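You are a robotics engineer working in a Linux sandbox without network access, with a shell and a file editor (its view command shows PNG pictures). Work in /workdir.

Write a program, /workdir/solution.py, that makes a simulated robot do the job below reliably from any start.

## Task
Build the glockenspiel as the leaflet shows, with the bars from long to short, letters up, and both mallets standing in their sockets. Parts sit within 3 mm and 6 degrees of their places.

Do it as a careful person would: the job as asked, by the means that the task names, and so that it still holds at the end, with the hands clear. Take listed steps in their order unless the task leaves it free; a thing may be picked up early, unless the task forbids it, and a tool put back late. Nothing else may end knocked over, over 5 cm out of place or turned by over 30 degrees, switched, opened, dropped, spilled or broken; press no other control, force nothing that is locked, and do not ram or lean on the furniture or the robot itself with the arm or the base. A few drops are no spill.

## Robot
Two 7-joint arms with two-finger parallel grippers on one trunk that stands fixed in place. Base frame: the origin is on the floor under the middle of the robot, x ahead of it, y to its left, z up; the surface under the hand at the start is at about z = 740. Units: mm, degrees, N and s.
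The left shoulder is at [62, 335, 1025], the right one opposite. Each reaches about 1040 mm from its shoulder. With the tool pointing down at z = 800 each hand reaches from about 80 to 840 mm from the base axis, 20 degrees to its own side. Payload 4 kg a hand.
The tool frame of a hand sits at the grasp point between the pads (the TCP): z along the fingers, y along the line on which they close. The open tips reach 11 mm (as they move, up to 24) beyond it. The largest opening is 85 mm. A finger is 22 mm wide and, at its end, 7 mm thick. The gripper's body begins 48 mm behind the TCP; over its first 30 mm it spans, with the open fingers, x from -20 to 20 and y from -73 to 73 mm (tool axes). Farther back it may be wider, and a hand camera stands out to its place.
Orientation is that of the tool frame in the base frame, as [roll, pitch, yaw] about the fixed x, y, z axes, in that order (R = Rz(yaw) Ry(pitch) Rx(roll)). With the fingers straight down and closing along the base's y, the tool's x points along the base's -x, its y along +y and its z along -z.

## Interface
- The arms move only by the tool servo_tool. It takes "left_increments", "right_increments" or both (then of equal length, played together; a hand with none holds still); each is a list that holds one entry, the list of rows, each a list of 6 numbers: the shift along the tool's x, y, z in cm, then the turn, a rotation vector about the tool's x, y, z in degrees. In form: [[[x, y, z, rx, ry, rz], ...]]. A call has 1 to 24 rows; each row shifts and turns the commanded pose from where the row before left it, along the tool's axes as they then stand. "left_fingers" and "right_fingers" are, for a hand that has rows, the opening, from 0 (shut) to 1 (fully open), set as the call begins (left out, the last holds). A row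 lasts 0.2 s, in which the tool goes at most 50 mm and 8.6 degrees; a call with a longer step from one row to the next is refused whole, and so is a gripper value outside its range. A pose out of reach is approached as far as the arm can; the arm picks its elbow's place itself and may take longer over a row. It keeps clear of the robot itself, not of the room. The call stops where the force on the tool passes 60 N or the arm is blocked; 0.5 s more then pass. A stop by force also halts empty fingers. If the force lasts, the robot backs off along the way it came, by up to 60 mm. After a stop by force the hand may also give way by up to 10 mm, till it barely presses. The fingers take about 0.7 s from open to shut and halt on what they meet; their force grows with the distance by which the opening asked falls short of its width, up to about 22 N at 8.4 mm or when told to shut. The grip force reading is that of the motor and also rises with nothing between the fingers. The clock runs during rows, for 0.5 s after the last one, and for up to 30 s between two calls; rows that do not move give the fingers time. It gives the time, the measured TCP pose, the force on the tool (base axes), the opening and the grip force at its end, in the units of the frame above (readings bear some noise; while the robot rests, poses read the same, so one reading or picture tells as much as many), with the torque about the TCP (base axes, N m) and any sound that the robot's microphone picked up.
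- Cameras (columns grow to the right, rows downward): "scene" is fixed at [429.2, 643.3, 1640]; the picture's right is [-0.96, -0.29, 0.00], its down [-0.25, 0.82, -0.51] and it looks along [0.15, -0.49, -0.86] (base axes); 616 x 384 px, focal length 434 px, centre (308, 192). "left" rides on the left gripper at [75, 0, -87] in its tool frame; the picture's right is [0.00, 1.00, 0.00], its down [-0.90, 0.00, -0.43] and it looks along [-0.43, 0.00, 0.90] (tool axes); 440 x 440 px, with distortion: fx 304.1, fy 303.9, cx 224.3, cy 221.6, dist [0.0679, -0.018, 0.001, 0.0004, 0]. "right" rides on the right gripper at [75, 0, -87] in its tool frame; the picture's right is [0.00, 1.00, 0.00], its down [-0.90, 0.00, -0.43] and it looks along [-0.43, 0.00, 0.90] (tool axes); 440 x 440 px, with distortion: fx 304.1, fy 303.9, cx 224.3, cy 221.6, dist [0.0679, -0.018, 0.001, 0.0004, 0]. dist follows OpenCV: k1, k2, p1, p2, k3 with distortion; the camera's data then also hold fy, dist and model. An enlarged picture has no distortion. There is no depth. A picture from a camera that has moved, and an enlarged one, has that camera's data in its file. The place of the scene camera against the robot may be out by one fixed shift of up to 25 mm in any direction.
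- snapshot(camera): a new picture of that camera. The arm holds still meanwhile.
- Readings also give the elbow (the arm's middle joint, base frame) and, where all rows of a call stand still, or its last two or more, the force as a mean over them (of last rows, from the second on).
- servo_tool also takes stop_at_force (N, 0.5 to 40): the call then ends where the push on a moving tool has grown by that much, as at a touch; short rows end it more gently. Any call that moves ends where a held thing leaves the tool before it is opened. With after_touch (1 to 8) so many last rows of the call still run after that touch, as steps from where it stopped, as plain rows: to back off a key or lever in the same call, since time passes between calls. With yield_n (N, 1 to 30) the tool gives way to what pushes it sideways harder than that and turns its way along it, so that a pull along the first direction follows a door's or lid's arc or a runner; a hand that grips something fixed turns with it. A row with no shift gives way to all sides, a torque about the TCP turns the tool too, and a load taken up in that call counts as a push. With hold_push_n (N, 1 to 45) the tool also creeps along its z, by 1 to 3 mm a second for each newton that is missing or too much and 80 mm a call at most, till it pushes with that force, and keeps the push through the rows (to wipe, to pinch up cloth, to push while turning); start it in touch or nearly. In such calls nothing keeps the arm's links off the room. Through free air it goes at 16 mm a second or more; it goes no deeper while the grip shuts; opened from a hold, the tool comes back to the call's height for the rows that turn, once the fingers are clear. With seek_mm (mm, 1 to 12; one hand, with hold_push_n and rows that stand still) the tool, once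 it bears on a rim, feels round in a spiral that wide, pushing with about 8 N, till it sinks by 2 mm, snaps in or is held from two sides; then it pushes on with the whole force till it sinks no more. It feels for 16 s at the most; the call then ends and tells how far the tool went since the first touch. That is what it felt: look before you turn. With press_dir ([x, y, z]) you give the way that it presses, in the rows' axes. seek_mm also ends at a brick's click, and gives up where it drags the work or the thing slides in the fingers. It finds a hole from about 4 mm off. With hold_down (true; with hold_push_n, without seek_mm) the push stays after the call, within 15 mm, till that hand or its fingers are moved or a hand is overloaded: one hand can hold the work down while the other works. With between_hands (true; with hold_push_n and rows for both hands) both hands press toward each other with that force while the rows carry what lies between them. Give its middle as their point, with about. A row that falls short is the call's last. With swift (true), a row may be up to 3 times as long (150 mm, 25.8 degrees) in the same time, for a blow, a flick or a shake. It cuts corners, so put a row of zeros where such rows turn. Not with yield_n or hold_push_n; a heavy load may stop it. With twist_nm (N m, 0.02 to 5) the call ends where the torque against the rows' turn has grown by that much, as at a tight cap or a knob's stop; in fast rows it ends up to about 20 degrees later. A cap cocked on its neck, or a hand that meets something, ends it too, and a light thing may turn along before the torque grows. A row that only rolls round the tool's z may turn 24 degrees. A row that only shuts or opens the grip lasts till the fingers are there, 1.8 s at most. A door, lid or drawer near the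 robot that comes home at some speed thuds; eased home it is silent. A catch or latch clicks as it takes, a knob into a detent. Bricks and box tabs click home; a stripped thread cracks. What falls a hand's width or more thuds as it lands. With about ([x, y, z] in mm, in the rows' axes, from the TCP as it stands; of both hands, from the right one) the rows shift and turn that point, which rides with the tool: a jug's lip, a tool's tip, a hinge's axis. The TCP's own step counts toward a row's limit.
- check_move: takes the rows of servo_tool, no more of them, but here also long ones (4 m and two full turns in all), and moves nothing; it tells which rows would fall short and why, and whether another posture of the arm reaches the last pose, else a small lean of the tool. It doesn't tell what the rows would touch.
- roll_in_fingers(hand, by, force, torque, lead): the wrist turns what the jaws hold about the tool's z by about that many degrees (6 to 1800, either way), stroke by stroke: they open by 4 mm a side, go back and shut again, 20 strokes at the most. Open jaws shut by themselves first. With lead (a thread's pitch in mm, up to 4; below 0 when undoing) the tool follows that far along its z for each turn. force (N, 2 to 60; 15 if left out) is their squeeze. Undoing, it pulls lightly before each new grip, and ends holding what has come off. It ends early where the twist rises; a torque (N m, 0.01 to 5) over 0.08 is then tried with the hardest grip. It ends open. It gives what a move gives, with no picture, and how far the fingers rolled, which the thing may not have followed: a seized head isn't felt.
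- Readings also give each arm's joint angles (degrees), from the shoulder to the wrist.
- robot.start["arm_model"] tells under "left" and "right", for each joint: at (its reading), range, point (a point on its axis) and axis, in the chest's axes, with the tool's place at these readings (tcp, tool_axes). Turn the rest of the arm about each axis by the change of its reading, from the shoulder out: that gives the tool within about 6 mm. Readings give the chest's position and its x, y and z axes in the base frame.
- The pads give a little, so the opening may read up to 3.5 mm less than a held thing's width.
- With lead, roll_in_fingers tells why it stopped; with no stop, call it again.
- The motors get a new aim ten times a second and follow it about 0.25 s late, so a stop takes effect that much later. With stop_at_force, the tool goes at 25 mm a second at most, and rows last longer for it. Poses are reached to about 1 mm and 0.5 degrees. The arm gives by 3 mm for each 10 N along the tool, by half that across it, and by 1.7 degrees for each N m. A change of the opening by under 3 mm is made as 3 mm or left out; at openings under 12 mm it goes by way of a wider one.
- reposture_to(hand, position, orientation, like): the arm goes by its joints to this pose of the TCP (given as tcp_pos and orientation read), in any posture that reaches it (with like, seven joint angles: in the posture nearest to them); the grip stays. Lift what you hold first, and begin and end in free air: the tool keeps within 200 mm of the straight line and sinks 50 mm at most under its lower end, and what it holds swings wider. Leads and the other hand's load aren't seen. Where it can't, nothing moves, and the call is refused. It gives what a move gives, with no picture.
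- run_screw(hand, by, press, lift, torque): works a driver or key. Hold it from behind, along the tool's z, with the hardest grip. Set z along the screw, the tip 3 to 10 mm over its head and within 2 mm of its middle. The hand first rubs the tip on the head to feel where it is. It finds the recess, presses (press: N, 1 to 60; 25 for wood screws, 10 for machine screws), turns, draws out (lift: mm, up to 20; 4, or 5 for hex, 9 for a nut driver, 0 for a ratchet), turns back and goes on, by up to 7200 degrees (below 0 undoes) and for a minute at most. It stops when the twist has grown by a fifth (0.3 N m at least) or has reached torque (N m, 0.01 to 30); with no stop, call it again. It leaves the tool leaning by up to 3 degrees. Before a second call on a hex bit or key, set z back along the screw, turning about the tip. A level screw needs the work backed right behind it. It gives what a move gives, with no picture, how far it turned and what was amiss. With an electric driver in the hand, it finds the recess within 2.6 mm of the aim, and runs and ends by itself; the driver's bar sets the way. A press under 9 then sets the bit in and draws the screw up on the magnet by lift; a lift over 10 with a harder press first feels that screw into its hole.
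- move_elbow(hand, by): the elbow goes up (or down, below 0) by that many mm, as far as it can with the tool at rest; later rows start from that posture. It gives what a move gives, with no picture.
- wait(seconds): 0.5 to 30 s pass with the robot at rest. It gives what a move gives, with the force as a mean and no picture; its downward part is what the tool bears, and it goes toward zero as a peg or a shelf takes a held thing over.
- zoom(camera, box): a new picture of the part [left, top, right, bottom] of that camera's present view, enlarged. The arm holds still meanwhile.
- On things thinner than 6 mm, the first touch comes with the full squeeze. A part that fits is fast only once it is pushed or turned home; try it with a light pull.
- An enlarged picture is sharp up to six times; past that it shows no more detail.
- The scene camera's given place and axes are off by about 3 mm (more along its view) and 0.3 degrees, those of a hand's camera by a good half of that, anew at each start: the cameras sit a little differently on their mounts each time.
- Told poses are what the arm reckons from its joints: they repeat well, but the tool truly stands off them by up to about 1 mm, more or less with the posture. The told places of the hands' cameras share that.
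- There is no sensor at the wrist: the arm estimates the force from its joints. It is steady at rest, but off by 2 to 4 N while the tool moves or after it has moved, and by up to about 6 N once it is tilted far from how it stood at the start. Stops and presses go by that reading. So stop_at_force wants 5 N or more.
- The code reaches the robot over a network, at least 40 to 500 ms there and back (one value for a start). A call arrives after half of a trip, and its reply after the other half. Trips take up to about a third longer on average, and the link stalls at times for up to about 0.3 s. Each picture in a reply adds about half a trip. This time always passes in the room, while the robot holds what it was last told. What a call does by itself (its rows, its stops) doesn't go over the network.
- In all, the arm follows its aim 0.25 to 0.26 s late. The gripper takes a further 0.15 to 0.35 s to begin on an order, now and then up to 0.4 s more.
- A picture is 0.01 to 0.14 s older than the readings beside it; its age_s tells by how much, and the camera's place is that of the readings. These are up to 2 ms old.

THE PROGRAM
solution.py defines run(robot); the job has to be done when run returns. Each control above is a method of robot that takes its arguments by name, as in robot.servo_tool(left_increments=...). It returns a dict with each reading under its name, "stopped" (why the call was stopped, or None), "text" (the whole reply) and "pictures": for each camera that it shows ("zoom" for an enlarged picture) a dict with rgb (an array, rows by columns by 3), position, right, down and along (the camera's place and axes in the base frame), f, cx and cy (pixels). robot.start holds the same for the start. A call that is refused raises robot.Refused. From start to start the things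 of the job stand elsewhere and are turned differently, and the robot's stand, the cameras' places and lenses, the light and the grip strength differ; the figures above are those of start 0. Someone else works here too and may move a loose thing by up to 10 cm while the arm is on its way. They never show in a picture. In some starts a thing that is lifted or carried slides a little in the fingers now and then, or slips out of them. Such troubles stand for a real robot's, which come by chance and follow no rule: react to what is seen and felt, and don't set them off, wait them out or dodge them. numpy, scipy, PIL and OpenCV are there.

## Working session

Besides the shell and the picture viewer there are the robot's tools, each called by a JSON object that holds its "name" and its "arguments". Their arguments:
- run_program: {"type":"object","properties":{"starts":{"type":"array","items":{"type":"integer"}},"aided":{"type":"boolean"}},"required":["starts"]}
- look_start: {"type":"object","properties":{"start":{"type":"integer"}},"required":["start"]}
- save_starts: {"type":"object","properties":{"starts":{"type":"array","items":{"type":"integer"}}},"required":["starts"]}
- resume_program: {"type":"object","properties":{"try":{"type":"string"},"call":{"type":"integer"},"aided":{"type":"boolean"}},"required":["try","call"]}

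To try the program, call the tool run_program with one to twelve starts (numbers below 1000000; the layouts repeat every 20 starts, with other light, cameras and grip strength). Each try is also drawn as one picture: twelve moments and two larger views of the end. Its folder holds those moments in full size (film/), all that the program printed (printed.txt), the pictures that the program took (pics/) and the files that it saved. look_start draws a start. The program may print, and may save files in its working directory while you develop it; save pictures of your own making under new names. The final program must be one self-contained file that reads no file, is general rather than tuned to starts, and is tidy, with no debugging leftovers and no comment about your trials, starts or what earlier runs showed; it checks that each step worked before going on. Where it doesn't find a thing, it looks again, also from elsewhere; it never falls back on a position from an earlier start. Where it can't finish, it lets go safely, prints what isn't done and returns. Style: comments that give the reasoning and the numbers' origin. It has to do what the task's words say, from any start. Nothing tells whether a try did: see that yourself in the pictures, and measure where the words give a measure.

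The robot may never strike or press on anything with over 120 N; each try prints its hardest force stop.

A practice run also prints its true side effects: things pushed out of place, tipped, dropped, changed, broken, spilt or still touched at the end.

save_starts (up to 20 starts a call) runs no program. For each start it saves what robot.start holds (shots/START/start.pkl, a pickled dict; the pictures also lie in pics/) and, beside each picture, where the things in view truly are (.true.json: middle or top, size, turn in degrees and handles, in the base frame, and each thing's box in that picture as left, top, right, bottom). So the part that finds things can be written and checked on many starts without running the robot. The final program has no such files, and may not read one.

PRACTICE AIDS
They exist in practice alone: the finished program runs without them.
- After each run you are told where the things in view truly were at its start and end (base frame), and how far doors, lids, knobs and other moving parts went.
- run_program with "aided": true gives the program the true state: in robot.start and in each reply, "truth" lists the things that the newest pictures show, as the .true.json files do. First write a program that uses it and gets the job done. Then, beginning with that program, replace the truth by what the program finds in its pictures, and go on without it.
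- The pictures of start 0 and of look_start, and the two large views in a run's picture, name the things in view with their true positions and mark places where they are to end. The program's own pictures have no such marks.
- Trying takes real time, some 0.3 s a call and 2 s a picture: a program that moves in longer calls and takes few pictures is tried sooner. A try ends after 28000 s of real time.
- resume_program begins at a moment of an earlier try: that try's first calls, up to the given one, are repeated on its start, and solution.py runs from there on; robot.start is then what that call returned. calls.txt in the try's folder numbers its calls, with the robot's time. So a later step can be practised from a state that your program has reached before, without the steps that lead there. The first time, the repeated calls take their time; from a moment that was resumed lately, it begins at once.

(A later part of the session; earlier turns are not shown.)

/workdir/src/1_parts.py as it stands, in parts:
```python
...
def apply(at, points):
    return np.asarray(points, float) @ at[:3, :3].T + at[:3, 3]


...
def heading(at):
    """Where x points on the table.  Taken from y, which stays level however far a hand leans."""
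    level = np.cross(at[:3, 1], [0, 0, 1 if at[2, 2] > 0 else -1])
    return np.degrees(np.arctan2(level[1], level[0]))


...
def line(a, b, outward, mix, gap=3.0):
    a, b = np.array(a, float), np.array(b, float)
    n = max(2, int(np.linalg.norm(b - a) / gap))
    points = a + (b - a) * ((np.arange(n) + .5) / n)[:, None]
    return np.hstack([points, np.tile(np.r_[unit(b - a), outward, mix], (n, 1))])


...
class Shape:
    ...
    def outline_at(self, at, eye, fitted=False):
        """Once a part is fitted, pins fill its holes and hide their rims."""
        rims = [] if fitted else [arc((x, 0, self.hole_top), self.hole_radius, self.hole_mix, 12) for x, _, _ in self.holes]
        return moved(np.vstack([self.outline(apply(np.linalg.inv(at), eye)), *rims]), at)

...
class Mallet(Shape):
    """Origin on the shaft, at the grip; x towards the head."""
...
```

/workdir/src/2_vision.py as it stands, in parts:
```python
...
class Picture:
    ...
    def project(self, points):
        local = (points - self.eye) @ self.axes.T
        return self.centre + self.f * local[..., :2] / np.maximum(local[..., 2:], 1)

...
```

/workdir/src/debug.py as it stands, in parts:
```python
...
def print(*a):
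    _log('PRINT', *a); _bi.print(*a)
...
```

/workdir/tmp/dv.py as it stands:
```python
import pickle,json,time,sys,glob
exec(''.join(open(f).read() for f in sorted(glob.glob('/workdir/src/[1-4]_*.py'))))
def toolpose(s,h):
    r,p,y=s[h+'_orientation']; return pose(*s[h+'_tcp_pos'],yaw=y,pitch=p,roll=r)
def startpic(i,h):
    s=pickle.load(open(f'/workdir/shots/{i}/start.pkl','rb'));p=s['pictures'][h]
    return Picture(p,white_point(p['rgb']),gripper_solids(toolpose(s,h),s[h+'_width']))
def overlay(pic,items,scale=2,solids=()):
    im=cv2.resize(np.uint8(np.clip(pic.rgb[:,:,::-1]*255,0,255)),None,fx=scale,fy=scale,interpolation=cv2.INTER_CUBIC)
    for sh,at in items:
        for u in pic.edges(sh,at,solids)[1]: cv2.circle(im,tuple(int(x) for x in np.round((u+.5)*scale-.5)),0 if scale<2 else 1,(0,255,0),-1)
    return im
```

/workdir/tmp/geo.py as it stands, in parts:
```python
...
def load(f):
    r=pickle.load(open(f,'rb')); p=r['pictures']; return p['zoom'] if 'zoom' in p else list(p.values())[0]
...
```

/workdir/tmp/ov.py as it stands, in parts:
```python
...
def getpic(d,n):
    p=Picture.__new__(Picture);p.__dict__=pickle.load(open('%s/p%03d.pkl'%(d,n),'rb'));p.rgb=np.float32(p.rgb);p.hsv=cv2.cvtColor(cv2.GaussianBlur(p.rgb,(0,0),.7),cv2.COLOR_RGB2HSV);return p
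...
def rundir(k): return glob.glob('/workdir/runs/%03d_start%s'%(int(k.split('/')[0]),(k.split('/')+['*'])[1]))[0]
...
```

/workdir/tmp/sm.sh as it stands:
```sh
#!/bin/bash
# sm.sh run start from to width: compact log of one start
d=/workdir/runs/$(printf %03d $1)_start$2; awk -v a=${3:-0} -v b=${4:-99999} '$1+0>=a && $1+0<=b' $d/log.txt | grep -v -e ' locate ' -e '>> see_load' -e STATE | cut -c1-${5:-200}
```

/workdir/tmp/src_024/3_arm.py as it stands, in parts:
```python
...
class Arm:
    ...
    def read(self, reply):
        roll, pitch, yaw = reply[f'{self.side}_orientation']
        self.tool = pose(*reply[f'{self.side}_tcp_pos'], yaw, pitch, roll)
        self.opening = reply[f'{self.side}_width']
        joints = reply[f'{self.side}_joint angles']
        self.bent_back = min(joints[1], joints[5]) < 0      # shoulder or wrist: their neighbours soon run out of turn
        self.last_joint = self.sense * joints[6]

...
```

View /workdir/tmp/a.png

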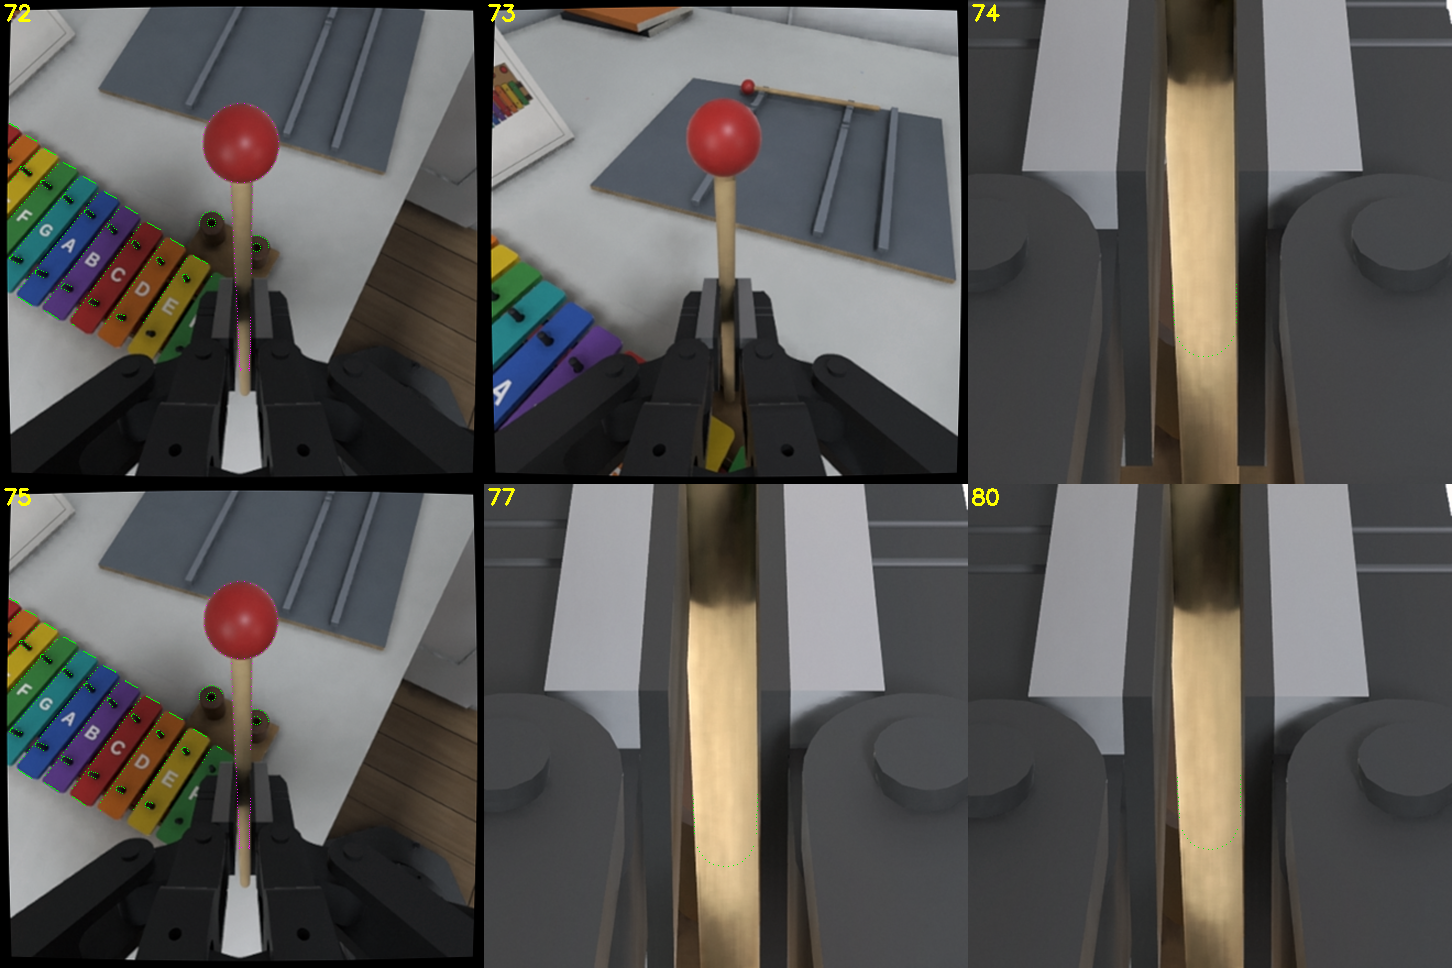

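```bash
cd /workdir && for s in 38 39 43; do echo "== $s"; t=$(grep -m1 'put_on mallet' runs/027_start$s/log.txt | awk '{print $1}'); tmp/sm.sh 27 $s $t 99999 130 | grep -E 'see_load|held|see_foot|<< thread|PRINT|inspect mallet' | sed 's/ moved.*//; s/ mount.*//; s/  */ /g; s/mallet//' | awk '{printf "%s%s", $0, ($2=="held"||$2=="PRINT"||$2=="<<"||$4=="see_foot"||$4=="inspect")?"\n":" ; "}' | cut -c1-230 | head -48; done
```

```text
== 38
 732 fit 95 inspect  q=0.98 [469.9 -409.1 756.4|-0.0 0.0 -3.4]
 732 fit 95 inspect  q=0.99 [470.0 -409.1 757.0|-0.0 0.0 -3.4]
 741 fit 96 see_load  q=0.88 [468.9 -409.6 801.1|-0.0 0.1 -3.5] ;  741 held [1.5 0.6 19.8|-180.0 25.0 0.1]
 749 fit 97 see_load  q=0.47 [378.0 -195.5 909.6|0.3 -69.9 105.0] ;  749 fit 97 see_load  q=0.46 [377.6 -196.7 909.9|1.8 -68.7 103.4] ;  749 PRINT the  is not to be made out in the fingers
 786 fit 101 inspect  q=0.98 [473.0 -409.7 755.8|-0.0 -0.0 -3.5]
 786 fit 101 inspect  q=0.98 [473.2 -409.7 757.0|-0.0 -0.0 -3.5]
 794 fit 102 see_load  q=0.85 [472.3 -411.0 801.3|0.0 -0.1 -3.7] ;  794 held [1.3 1.2 19.7|-180.0 25.1 0.1]
 802 fit 103 see_load  q=0.52 [383.8 -198.4 909.0|0.3 -70.2 104.9] ;  802 fit 103 see_load  q=0.50 [383.9 -200.6 910.2|1.9 -68.4 103.3] ;  802 held [0.3 1.4 20.6|-179.9 25.1 0.1]
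 817 << thread True
 817 fit 105 see_foot 's foot q=0.82 [325.0 -114.1 779.3|0.0 -0.0 105.3]
 832 fit 107 inspect  q=0.98 [467.2 -455.5 756.2|0.0 0.0 -3.5]
 832 fit 107 inspect  q=0.98 [467.2 -455.5 757.0|0.0 0.0 -3.5]
 840 fit 108 see_load  q=0.85 [466.2 -456.3 801.5|0.1 0.0 -3.7] ;  840 held [1.4 1.0 19.9|-180.0 24.8 0.1]
 848 fit 109 see_load  q=0.31 [424.2 -196.7 918.2|0.1 -70.0 105.2] ;  848 fit 109 see_load  q=0.38 [424.6 -199.5 917.3|1.6 -68.9 103.6] ;  848 PRINT the  is not to be made out in the fingers
 897 fit 115 inspect  q=0.98 [470.1 -456.2 756.6|-0.0 -0.0 -3.5]
 897 fit 115 inspect  q=0.98 [470.1 -456.2 757.0|-0.0 0.0 -3.5]
 906 fit 116 see_load  q=0.84 [469.5 -457.5 801.5|-0.1 -0.1 -3.5] ;  906 held [1.3 1.3 19.7|-179.9 25.0 0.2]
 913 fit 117 see_load  q=0.38 [427.4 -200.6 919.6|-0.0 -70.0 105.4] ;  913 fit 117 see_load  q=0.19 [427.4 -201.1 919.6|1.0 -69.4 104.3] ;  913 PRINT the  is not to be made out in the fingers
 948 fit 121 inspect  q=0.98 [469.8 -453.0 759.0|0.0 -0.0 -3.5]
 948 fit 121 inspect  q=0.98 [469.5 -453.0 757.0|0.0 -0.0 -3.5]
 958 fit 122 see_load  q=0.88 [468.6 -453.0 804.5|-0.1 0.0 -3.7] ;  958 held [0.3 0.7 16.5|-180.0 25.0 0.1]
 965 fit 123 see_load  q=0.50 [428.6 -196.4 910.4|-0.2 -70.4 105.4] ;  965 fit 123 see_load  q=0.40 [429.5 -201.7 921.2|-0.2 -70.2 105.3] ;  965 held [-1.0 1.3 18.3|-179.9 25.0 0.2]
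 981 << thread True
 981 fit 125 see_foot 's foot q=0.87 [370.0 -114.9 780.1|-0.0 0.0 105.4]
 986 PRINT The glockenspiel is built.
== 39
 678 fit 91 inspect  q=0.98 [543.6 -444.0 754.6|-0.0 -0.0 -2.4]
 678 fit 91 inspect  q=0.98 [543.8 -443.9 757.0|-0.0 -0.0 -2.4]
 686 fit 92 see_load  q=0.93 [543.0 -442.8 801.6|0.1 -0.0 -2.2] ;  686 held [0.7 -0.5 19.1|-180.0 25.0 0.1]
 691 fit 93 see_load  q=0.83 [362.7 -4.7 907.1|0.6 -69.8 -59.5] ;  691 held [2.7 -0.1 27.4|-180.0 25.0 0.1]
 700 << thread False
 700 fit 95 see_foot 's foot q=0.40 [432.3 -62.8 780.2|-0.0 0.0 -59.1]
 703 fit 96 see_load  q=0.87 [361.9 -3.0 910.7|0.8 -70.0 -60.1] ;  703 held [4.8 -0.6 29.3|-180.0 25.0 0.1]
 720 << thread True
 720 fit 98 see_foot 's foot q=0.20 [432.0 -62.3 780.8|-0.0 -0.0 -59.3]
 724 fit 99 see_load  q=0.87 [360.2 -2.0 909.9|-0.2 -70.2 -58.8] ;  724 held [5.0 -0.2 29.9|-180.0 24.9 0.1]
 739 << thread True
 739 fit 101 see_foot 's foot q=0.10 [431.6 -60.6 780.8|0.0 -0.0 -59.2]
 742 fit 102 see_load  q=0.83 [360.3 -1.1 909.5|0.5 -69.9 -59.6] ;  742 held [5.3 -0.0 30.9|-179.9 24.9 0.1]
 758 << thread True
 758 fit 104 see_foot 's foot q=0.50 [431.6 -61.3 780.6|0.0 0.0 -59.3]
 760 PRINT the  does not go on
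 792 fit 108 inspect  q=0.98 [541.2 -438.3 757.6|0.0 -0.0 -2.6]
 792 fit 108 inspect  q=0.98 [541.1 -438.3 757.0|0.0 -0.0 -2.6]
 799 fit 109 see_load  q=0.93 [540.2 -438.0 804.1|0.1 0.2 -2.8] ;  799 held [0.2 -0.3 16.2|-180.0 24.9 0.0]
 804 fit 110 see_load  q=0.79 [364.4 0.6 912.1|0.8 -70.1 -60.1] ;  804 held [1.0 -0.2 16.1|-179.9 24.9 0.2]
 817 << thread True
 817 fit 112 see_foot 's foot q=0.61 [435.4 -66.5 780.5|-0.0 0.0 -58.9]
 832 fit 114 inspect  q=0.98 [541.9 -488.8 754.8|0.0 -0.0 -2.4]
 832 fit 114 inspect  q=0.98 [542.1 -488.8 757.0|0.0 -0.0 -2.4]
 840 fit 115 see_load  q=0.94 [541.1 -488.0 800.8|0.2 0.0 -2.7] ;  840 held [0.5 -0.9 18.9|180.0 25.0 -0.1]
 845 PRINT the  slipped out of the fingers
 866 fit 119 inspect  q=0.98 [563.2 -230.7 743.4|-0.4 -0.3 67.0]
 899 fit 122 inspect  q=0.98 [543.6 -488.3 755.0|0.0 -0.0 -2.3]
 899 fit 122 inspect  q=0.98 [543.8 -488.3 757.0|0.0 -0.0 -2.3]
 907 fit 123 see_load  q=0.91 [542.9 -487.9 800.6|-0.0 -0.0 -2.2] ;  907 held [1.3 -0.5 20.2|180.0 24.9 -0.1]
 914 fit 124 see_load  q=0.75 [530.4 -166.4 909.9|-0.4 -70.3 106.2] ;  914 held [2.2 -1.3 21.6|180.0 25.0 -0.1]
 927 << thread True
 927 fit 126 see_foot 's foot q=0.90 [472.0 -83.9 780.4|0.0 -0.0 106.1]
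 932 PRINT The glockenspiel is built.
== 43
 789 fit 83 inspect  q=0.98 [516.0 -320.4 756.2|0.0 -0.0 -0.0]
 789 fit 83 inspect  q=0.98 [516.1 -320.4 757.0|0.0 -0.0 -0.0]
 799 fit 84 see_load  q=0.88 [516.1 -320.3 803.2|-0.0 -0.0 -0.1] ;  799 held [1.7 0.0 17.0|180.0 25.0 -0.0]
 807 fit 85 see_load  q=0.79 [576.2 120.1 912.7|0.5 -70.2 119.4] ;  807 held [2.4 1.8 17.7|-180.0 25.0 0.0]
 824 << thread True
 824 fit 87 see_foot 's foot q=0.00 [504.0 184.6 779.6|0.0 0.0 119.9]
 829 fit 88 see_load  q=0.80 [576.0 119.3 912.1|0.0 -69.9 119.6] ;  829 held [2.4 1.6 18.0|-180.0 25.0 0.1]
 847 << thread True
 847 fit 90 see_foot 's foot q=0.00 [504.3 184.7 779.4|0.0 0.0 119.8]
 852 fit 91 see_load  q=0.78 [575.8 118.4 911.5|-0.2 -70.1 119.6] ;  852 held [2.5 1.6 18.1|-180.0 25.0 0.1]
 872 << thread True
 872 fit 93 see_foot 's foot q=0.00 [504.4 184.7 779.6|0.0 0.0 119.9]
 877 fit 94 see_load  q=0.78 [576.1 118.3 911.2|-0.0 -70.3 119.6] ;  877 held [2.2 1.6 18.3|-179.9 25.0 0.2]
 894 << thread True
 894 fit 96 see_foot 's foot q=0.00 [504.8 184.3 779.6|0.0 0.0 119.7]
 897 PRINT the  does not go on
 934 fit 100 inspect  q=0.98 [516.0 -365.2 755.9|0.4 -0.9 0.0]
 991 fit 107 inspect  q=0.56 [515.5 -320.2 763.4|-0.0 -0.0 0.1]
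 991 PRINT the  no longer lies where it was seen
 1014 fit 111 inspect  q=0.83 [515.7 -320.3 768.9|-0.0 -0.0 0.0]
 1014 fit 111 inspect  q=0.56 [515.2 -320.3 757.0|-0.0 -0.0 -0.0]
 1024 fit 112 see_load  q=0.56 [511.5 -320.3 806.1|-0.1 -0.1 -0.1] ;  1024 fit 112 see_load  q=0.43 [515.6 -320.6 811.0|-0.1 -1.2 -0.4] ;  1024 held [-2.9 -0.2 16.3|-180.0 25.2 0.0]
 1033 fit 113 see_load  q=0.53 [579.2 116.5 917.3|-0.1 -70.0 119.8] ;  1033 fit 113 see_load  q=0.71 [580.9 113.9 921.3|1.7 -76.7 117.9] ;  1033 held [-1.1 1.4 8.0|-179.7 32.0 0.6]
 1045 << thread False
 1045 fit 115 see_foot 's foot q=1.00 [509.2 181.0 779.8|-0.0 -0.0 119.7]
 1056 << thread False
 1056 fit 117 see_foot 's foot q=1.00 [504.8 183.8 779.8|-0.0 -0.0 119.7]
 1066 << thread False
 1066 fit 119 see_foot 's foot q=1.00 [504.3 184.9 779.8|-0.0 -0.0 119.9]
 1078 << thread False
 1079 PRINT the  has swivelled in the fingers
 1123 fit 125 inspect  q=0.66 [524.7 -317.9 764.8|0.8 -4.6 -2.5]
 1155 fit 128 inspect  q=0.94 [516.5 -319.8 771.0|-0.0 -0.0 -0.0]
 1155 fit 128 inspect  q=0.56 [516.1 -320.1 757.0|-0.0 -0.0 -0.1]
 1165 fit 129 see_load  q=0.57 [511.6 -319.8 806.2|-0.1 0.0 -0.3] ;  1165 fit 129 see_load  q=0.50 [510.2 -319.9 807.9|-0.1 3.6 -0.2] ;  1165 held [-3.7 0.0 16.4|180.0 25.1 -0.0]
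 1173 fit 130 see_load  q=0.56 [578.8 116.8 918.0|0.1 -70.3 119.7] ;  1173 fit 130 see_load  q=0.79 [582.7 111.1 923.8|0.3 -72.6 119.5] ;  1173 held [-3.1 1.5 3.6|-180.0 27.4 0.0]
 1185 << thread False
 1185 fit 132 see_foot 's foot q=1.00 [501.4 191.4 779.8|-0.0 -0.0 119.7]
 1194 << thread False
 1194 fit 134 see_foot 's foot q=0.94 [505.0 185.0 779.8|-0.0 -0.0 119.7]
 1203 << thread False
 1203 fit 136 see_foot 's foot q=1.00 [503.2 185.5 779.8|-0.0 -0.0 119.8]
 1215 << thread False
 1218 fit 137 see_load  q=0.71 [576.1 116.0 917.7|-0.3 -69.7 119.8] ;  1218 fit 137 see_load  q=0.50 [577.8 114.2 925.4|0.0 -68.5 119.4] ;  1218 held [-3.4 1.1 7.7|-180.0 27.4 0.0]
 1230 << thread False
 1230 fit 139 see_foot 's foot q=0.96 [506.0 185.6 779.9|-0.0 -0.0 119.5]
 1242 << thread False
 1242 fit 141 see_foot 's foot q=1.00 [503.2 185.4 779.9|-0.0 -0.0 119.7]
```

```bash
cd /workdir && python3 tmp/gb.py 27/38 1.3 2 97:see_load 109:see_load && cp tmp/a.png tmp/b.png && python3 tmp/ov.py 27/43 0.87 3 85 86 87 && python3 -c "
import cv2,numpy as np
a=cv2.imread('tmp/a.png');b=cv2.imread('tmp/b.png');w=max(a.shape[1],b.shape[1])
cv2.imwrite('tmp/a.png',np.vstack([np.pad(x,((0,0),(0,w-x.shape[1]),(0,0))) for x in (b,a)]))"
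```

```text
97 see_load old 0.47 new 0.47 [-0.01 -0.01 -0.03 -0.   -0.    0.  ]
109 see_load old 0.38 new 0.25 [ 0.    0.02  0.14  0.   -0.09  0.02]
```

View /workdir/tmp/a.png

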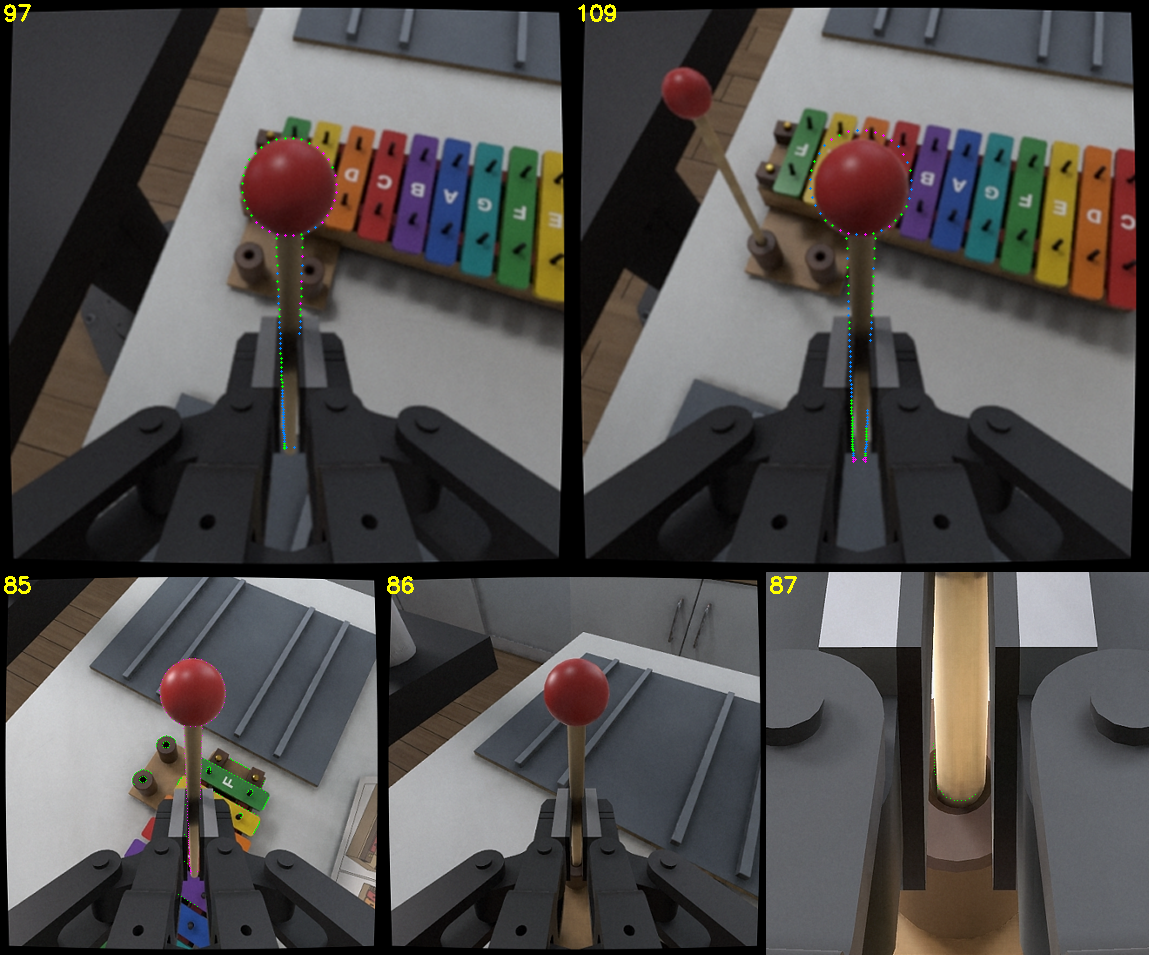

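```bash
cd /workdir && cat tmp/dv.py | head -30; cat > tmp/mal.py <<'EOF'
# collects mallet sequences from logs -> tmp/mal.pkl
exec(open('/workdir/tmp/ov.py').read().split("if __name__")[0])
import re
out=[]
for d in sorted(glob.glob('/workdir/runs/0[12][0-9]_start*')):
    if int(d.split('/')[-1][:3])<15: continue
    try: F=pickle.load(open(d+'/fits.pkl','rb'))
    except Exception: continue
    L=open(d+'/log.txt').read().split('\n');seq=None;state=None
    for l in L:
        w=l.split()
        if len(w)<3: continue
        if w[1]=='>>' and w[2]=='pick' and 'mallet' in l: seq=dict(d=d,ev=[]);out.append(seq)
        elif w[1]=='>>' and w[2] in('put_on','lay_down','seated','find'):
            if seq and w[2]=='seated': seq['ev'].append(('seated',))
            seq=None
        elif seq is not None:
            if w[1]=='fit' and w[3] in('see_load','see_foot','see_frame'):
                e=(w[3],int(w[2]))
                if e not in seq['ev']: seq['ev'].append(e)
            if w[1]=='<<' and w[2]=='thread': seq['ev'].append(('thread',w[3]=='True'))
    for s in out:
        if s['d']==d: s['F']={e:[f for f in F if f[0]==e[1] and f[1]==e[0]] for e in s['ev'] if e[0].startswith('see')}
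out=[s for s in out if any(e[0]=='thread' for e in s['ev']) or sum(e[0]=='see_load' for e in s['ev'])>1]
pickle.dump(out,open('/workdir/tmp/mal.pkl','wb'))
for s in out: print(s['d'].split('/')[-1],''.join({'see_load':'L','see_foot':'f','see_frame':'','seated':'!'}.get(e[0],'') if e[0]!='thread' else 'xD'[e[1]] for e in s['ev']),end=' | ')
print(len(out))
EOF
python3 tmp/mal.py
```

```text
import pickle,json,time,sys,glob
exec(''.join(open(f).read() for f in sorted(glob.glob('/workdir/src/[1-4]_*.py'))))
def toolpose(s,h):
    r,p,y=s[h+'_orientation']; return pose(*s[h+'_tcp_pos'],yaw=y,pitch=p,roll=r)
def startpic(i,h):
    s=pickle.load(open(f'/workdir/shots/{i}/start.pkl','rb'));p=s['pictures'][h]
    return Picture(p,white_point(p['rgb']),gripper_solids(toolpose(s,h),s[h+'_width']))
def overlay(pic,items,scale=2,solids=()):
    im=cv2.resize(np.uint8(np.clip(pic.rgb[:,:,::-1]*255,0,255)),None,fx=scale,fy=scale,interpolation=cv2.INTER_CUBIC)
    for sh,at in items:
        for u in pic.edges(sh,at,solids)[1]: cv2.circle(im,tuple(int(x) for x in np.round((u+.5)*scale-.5)),0 if scale<2 else 1,(0,255,0),-1)
    return im
015_start0 LLDf! | 015_start0 LLDf! | 015_start19 LLxfDf! | 015_start19 LLDfLDf! | 019_start10 LLDf! | 019_start10 LLDf! | 019_start11 LLDf! | 019_start11 LLDf! | 019_start13 LLDf! | 019_start15 LLDf! | 019_start15 LLDf! | 019_start16 LLDf! | 019_start16 LLDf! | 019_start17 LLDf! | 019_start17 LLDf! | 020_start18 LLDfLDfL | 020_start18 LLDf! | 020_start18 LLDf! | 021_start7 LLDf! | 021_start7 LL | 021_start7 LL | 021_start8 LLDf! | 021_start8 LLxfxfxfxL | 021_start8 LL | 021_start8 LL | 021_start8 LL | 021_start8 LL | 021_start8 LLDf! | 023_start21 LLDf! | 023_start21 LLDf! | 023_start22 LLDf! | 023_start22 LLDf! | 023_start23 LLDf! | 023_start23 LLxfDf!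 | 023_start24 LLxfDf! | 023_start24 LLDf! | 023_start25 LLDf! | 023_start25 LLDf! | 023_start26 LLDf! | 023_start26 LLDf! | 023_start27 LLDf! | 023_start27 LLDf! | 024_start28 LLDfLDfLDf! | 024_start28 LLDfLDfLxfDf! | 024_start29 LLDf! | 024_start29 LLxfDf! | 024_start32 LLDf! | 024_start32 LLDf! | 024_start33 LLDf! | 024_start33 LLDf! | 024_start34 LLDf! | 024_start34 LLxfxfxfxLDf! | 024_start40 LLDf! | 024_start40 LLDf! | 027_start35 LLDfLDfLDfLDf | 027_start35 LL | 027_start35 LLDf! | 027_start35 LLDf! | 027_start36 LLDf! | 027_start36 LLDf! | 027_start37 LLDf! | 027_start37 LLDf! | 027_start38 LL | 027_start38 LLDf! | 027_start38 LL | 027_start38 LL | 027_start38 LLDf! | 027_start39 LLxfLDfLDfLDf | 027_start39 LLDf! | 027_start39 LLDf! | 027_start41 LLDf! | 027_start41 LLDf! | 027_start42 LLDf! | 027_start42 LLDf! | 027_start43 LLDfLDfLDfLDf | 027_start43 LLxfxfxfx | 027_start43 LLxfxfxfxLxfxfxfxLxfxfxfxL | 027_start43 LL | 027_start43 LLDfLDfLDfLDf | 027_start43 LLDfLDf! | 027_start43 LLDfLDfLDf! | 81
```

```bash
cd /workdir && cat > tmp/m1.py <<'EOF'
exec(open('/workdir/tmp/ov.py').read().split("if __name__")[0])
S=pickle.load(open('/workdir/tmp/mal.pkl','rb'));ims=[]
for k,s in enumerate(S):
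    Ls=[e for e in s['ev'] if e[0]=='see_load']
    e=Ls[1];p=getpic(s['d'],e[1]);f=s['F'][e][0]
    u,v=p.project(apply(f[4],Mallet.tip));u=int(round(u))
    im=np.uint8(np.clip(p.rgb[300:400,u-14:u+14,::-1]*255*1.3,0,255));im=cv2.resize(im,None,fx=2.4,fy=2.4,interpolation=cv2.INTER_CUBIC)
    y=int((v-300+.5)*2.4);cv2.line(im,(0,y),(8,y),(0,255,0),1);cv2.putText(im,str(k),(0,12),0,.45,(0,255,255),1);ims.append(im)
c=21
while len(ims)%c: ims.append(im*0)
cv2.imwrite('/workdir/tmp/a.png',np.vstack([np.hstack(ims[k:k+c]) for k in range(0,len(ims),c)]))
EOF
python3 tmp/m1.py
```

```text
(no output)
```

View /workdir/tmp/a.png

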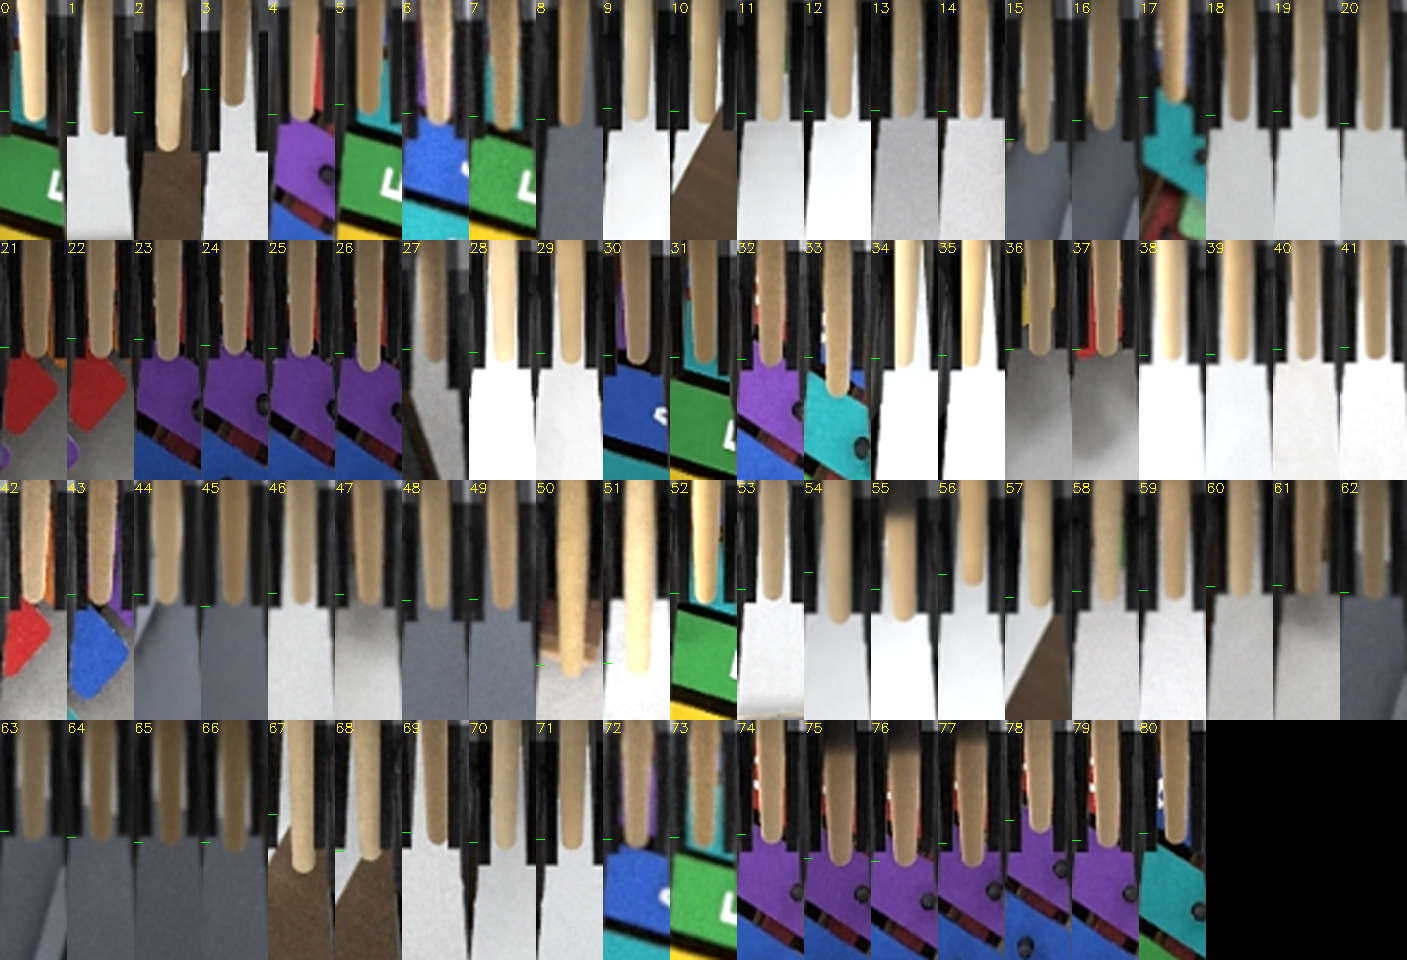

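```bash
cd /workdir && cat > tmp/m2.py <<'EOF'
exec(open('/workdir/tmp/ov.py').read().split("if __name__")[0])
S=pickle.load(open('/workdir/tmp/mal.pkl','rb'))
for k,s in enumerate(S):
    if k<54 or k%2 and k<74: continue
    Ls=[e for e in s['ev'] if e[0]=='see_load'];t=''
    for e in Ls[:2]:
        p=getpic(s['d'],e[1]);f=s['F'][e][0];inv=np.linalg.inv(p.tool)
        t+=' head uv %s tip %s cam %s y %.1f |'%(np.round(p.project(apply(f[4],Mallet.head)),1),np.round(p.project(apply(f[4],Mallet.tip)),1),np.round(apply(inv,p.eye),1),(inv@f[4])[1,3])
    print(k,s['d'][-2:],t)
EOF
python3 tmp/m2.py
```

```text
54 35  head uv [219.1 144.2] tip [221.9 348.1] cam [ 75.4   1.3 -89.7] y 0.0 | head uv [218.6 131. ] tip [222.2 337.9] cam [ 75.6   2.1 -90.7] y 0.4 |
56 35  head uv [220.7 132.5] tip [221.1 339.3] cam [ 75.4   1.3 -89.8] y -0.1 | head uv [220.2 132.4] tip [221.4 339.1] cam [ 75.7   2.1 -90.2] y 0.4 |
58 36  head uv [222.8 136.2] tip [222.8 347.4] cam [ 74.2   1.1 -88.7] y 0.3 | head uv [223.2 135.9] tip [222.1 346.2] cam [ 75.2   1.8 -89.2] y 1.3 |
60 37  head uv [227.9 135. ] tip [225.2 344.3] cam [ 74.6  -1.1 -89.5] y -0.2 | head uv [227.8 135. ] tip [225.  343.7] cam [ 75.   -0.3 -90.3] y 0.5 |
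62 38  head uv [221.6 144.9] tip [222.9 347.2] cam [ 76.4   1.2 -87.3] y 0.6 | head uv [222.  144.4] tip [222.9 346.5] cam [ 76.    2.1 -87.4] y 1.5 |
64 38  head uv [221.4 145.9] tip [222.9 348.5] cam [ 76.6   1.8 -86.9] y 1.0 | head uv [221.  131.2] tip [222.8 348.4] cam [ 75.6   2.2 -87.5] y 1.3 |
66 38  head uv [221.6 153.3] tip [222.8 352.4] cam [ 76.7   1.4 -87.5] y 0.7 | head uv [222.1 152.4] tip [223.  350.6] cam [ 75.6   2.1 -86.9] y 1.3 |
68 39  head uv [215.5 147.9] tip [221.1 355.4] cam [ 74.5   1.8 -84.2] y -0.3 | head uv [215.4 147.8] tip [220.7 354.3] cam [ 75.5   2.2 -84.9] y -0.2 |
70 41  head uv [229.6 139.1] tip [226.3 350.8] cam [ 74.7  -1.  -81.9] y 0.4 | head uv [229.5 139.1] tip [226.4 350.7] cam [ 74.7  -1.6 -81.7] y -0.3 |
72 42  head uv [224.9 140.4] tip [223.7 350.3] cam [ 74.4   0.2 -86.6] y 0.0 | head uv [225.1 139.9] tip [223.7 349.2] cam [ 75.4  -1.7 -86.3] y -1.6 |
74 43  head uv [221.  139.7] tip [223.1 348.4] cam [ 74.7   0.7 -87.9] y 0.0 | head uv [221.  139.5] tip [222.8 347.3] cam [ 75.7   2.6 -87. ] y 1.8 |
75 43  head uv [220.6 161.2] tip [223.  354.7] cam [ 75.2   0.9 -87.3] y -0.2 | head uv [219.1 162.3] tip [222.2 357.3] cam [ 75.9   2.6 -87. ] y 1.3 |
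76 43  head uv [220.5 163.5] tip [222.8 355.5] cam [ 75.1   0.9 -87.5] y 0.0 | head uv [219.4 165. ] tip [222.5 358.6] cam [ 76.1   2.2 -87.2] y 1.1 |
77 43  head uv [222.2 169.5] tip [223.  358.8] cam [ 75.    0.8 -87.4] y 0.3 | head uv [220.9 174.8] tip [222.5 350.9] cam [ 75.7   2.5 -86.5] y 1.4 |
78 43  head uv [221.5 158.3] tip [223.4 353. ] cam [ 74.8   1.1 -88.2] y 0.3 | head uv [220.7 161.9] tip [222.8 341.2] cam [ 76.3   2.3 -86.6] y 1.5 |
79 43  head uv [220.8 145.6] tip [223.1 350.9] cam [ 75.4   1.1 -88.2] y 0.5 | head uv [220.  145.3] tip [223.1 349.6] cam [ 75.2   2.4 -86.9] y 1.4 |
80 43  head uv [221.7 139.3] tip [222.9 348.6] cam [ 74.8   1.  -87.6] y 0.3 | head uv [221.2 138.7] tip [222.4 346.9] cam [ 75.7   2.7 -87. ] y 1.9 |
```

```bash
cd /workdir && ls runs/027_start43 | grep -v '^p[0-9]' ; ls runs/027_start43/pics | head -8; cat runs/027_start43/pics/$(ls runs/027_start43/pics | grep json | sed -n 6p) | tr -d ' \n' | cut -c1-700; echo; sed -n 1,8p runs/027_start43/calls.txt | cut -c1-200
```

```text
calls.txt
film
film.png
fits.pkl
log.txt
pics
printed.txt
solution.py
states.pkl
000_left.json
000_left.png
000_right.json
000_right.png
000_scene.json
000_scene.png
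006_left.json
006_left.png
{"position":[611.2,-266.9,1017.2],"right":[0.0025,-1.0,0.0024],"down":[-0.9033,-0.0013,0.429],"along":[-0.429,-0.0033,-0.9033],"f":304.1,"cx":224.3,"cy":221.6,"fy":303.9,"dist":[0.0679,-0.018,0.001,0.0004,0],"model":"radial","age_s":0.037}

1 4.8 s servo_tool
2 9.7 s servo_tool
3 21.7 s servo_tool
4 22.1 s snapshot
5 25.8 s servo_tool
6 29.6 s servo_tool
7 30.0 s snapshot
8 61.7 s servo_tool
```

```bash
cd /workdir && cat > tmp/m3.py <<'EOF'
exec(open('/workdir/tmp/ov.py').read().split("if __name__")[0])
for run,a,b in (('27/43',83,190),('27/35',70,144),('27/38',95,126),('27/39',91,126)):
    d=rundir(run);P=[getpic(d,n) for n in range(a,b)]
    A=np.vstack([np.hstack([p.tool[:3,:3],np.eye(3)]) for p in P]);y=np.hstack([p.eye-p.tool[:3,3] for p in P])
    s=np.linalg.lstsq(A,y,rcond=None)[0];s0=np.linalg.lstsq(A[:,:3],y,rcond=None)[0]
    print(run,'c',np.round(s[:3],2),'delta',np.round(s[3:],2),'res',np.round((y-A@s).reshape(-1,3).std(0),2),'without delta',np.round((y-A[:,:3]@s0).reshape(-1,3).std(0),2))
    Rc=[p.tool[:3,:3].T@p.axes.T for p in P];rv=np.array([Rotation.from_matrix(r@Rc[0].T).as_rotvec(degrees=True) for r in Rc]);print('   rot sd',np.round(rv.std(0),3),np.round(np.ptp(rv,axis=0),3))
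    if run=='27/43':
        for p,r in list(zip(P,rv))[:12]: print(p.n,np.round(apply(np.linalg.inv(p.tool),p.eye),2),np.round(r,2),np.round(p.tool[:3,3]),np.round(heading(p.tool)))
EOF
python3 tmp/m3.py
```

```text
27/43 c [ 74.81   1.78 -87.22] delta [0.23 1.08 0.46] res [0.22 0.28 0.39] without delta [0.41 0.32 0.48]
   rot sd [0.06  0.099 0.048] [0.365 0.459 0.284]
83 [ 74.78   1.29 -87.74] [-0. -0. -0.] [ 526. -320.  874.] -0.0
84 [ 74.69   0.74 -87.89] [-0.09  0.06 -0.04] [ 522. -320.  819.] -0.0
85 [ 75.73   2.65 -87.  ] [-0.08 -0.24 -0.05] [582. 107. 923.] 120.0
86 [ 75.72   2.47 -86.59] [-0.13 -0.14 -0.09] [511. 169. 854.] 120.0
87 [ 75.7    2.56 -86.63] [-0.13 -0.11 -0.09] [511. 169. 854.] 120.0
88 [ 75.61   2.3  -86.9 ] [-0.1  -0.11 -0.11] [582. 106. 923.] 120.0
89 [ 75.57   2.76 -86.79] [-0.02 -0.12 -0.11] [511. 168. 854.] 120.0
90 [ 75.61   2.81 -86.71] [-0.03 -0.1  -0.09] [511. 168. 854.] 120.0
91 [ 75.66   2.32 -86.75] [-0.09 -0.08 -0.07] [582. 105. 922.] 119.0
92 [ 75.47   2.65 -86.66] [-0.09 -0.09 -0.1 ] [511. 169. 854.] 120.0
93 [ 75.39   2.79 -86.58] [-0.09 -0.07 -0.08] [511. 169. 854.] 120.0
94 [ 75.58   2.55 -86.31] [ 0.04 -0.19 -0.07] [582. 105. 922.] 120.0
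27/35 c [ 75.85   2.17 -89.43] delta [-0.21  0.97  0.52] res [0.14 0.21 0.21] without delta [0.32 0.22 0.26]
   rot sd [0.044 0.061 0.056] [0.179 0.243 0.213]
27/38 c [ 75.86   1.46 -87.02] delta [ 0.69 -0.16  0.26] res [0.19 0.28 0.26] without delta [0.31 0.32 0.25]
   rot sd [0.059 0.074 0.029] [0.236 0.286 0.133]
27/39 c [ 75.22   1.46 -84.38] delta [-0.74  0.02  0.39] res [0.12 0.19 0.22] without delta [0.24 0.32 0.31]
   rot sd [0.055 0.049 0.04 ] [0.225 0.2   0.164]
```

```bash
cd /workdir && cat > tmp/m4.py <<'EOF'
exec(open('/workdir/tmp/ov.py').read().split("if __name__")[0])
d=rundir('27/43');F=pickle.load(open(d+'/fits.pkl','rb'));ims=[]
for n,who in ((83,'inspect'),(84,'see_load'),(85,'see_load'),(187,'inspect')):
    p=getpic(d,n);f=[f for f in F if f[0]==n and f[1]==who][-1];p.blockers=[]
    u,v=p.project(apply(f[4],Mallet.tip)).astype(int);sc=8
    im=cv2.resize(np.uint8(np.clip(p.rgb[v-20:v+20,u-20:u+20,::-1]*255,0,255)),None,fx=sc,fy=sc,interpolation=cv2.INTER_CUBIC)
    o=Mallet().outline_at(f[4],p.eye)
    for k,q in enumerate(p.project(o[:,:3])): cv2.circle(im,tuple(int(x) for x in np.round((q-(u-20,v-20)+.5)*sc-.5)),2,(255,0,255) if 36<=k<48 else (0,255,0),-1)
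    ims.append(im)
cv2.imwrite('/workdir/tmp/a.png',np.hstack(ims))
EOF
python3 tmp/m4.py
```

```text
(no output)
```

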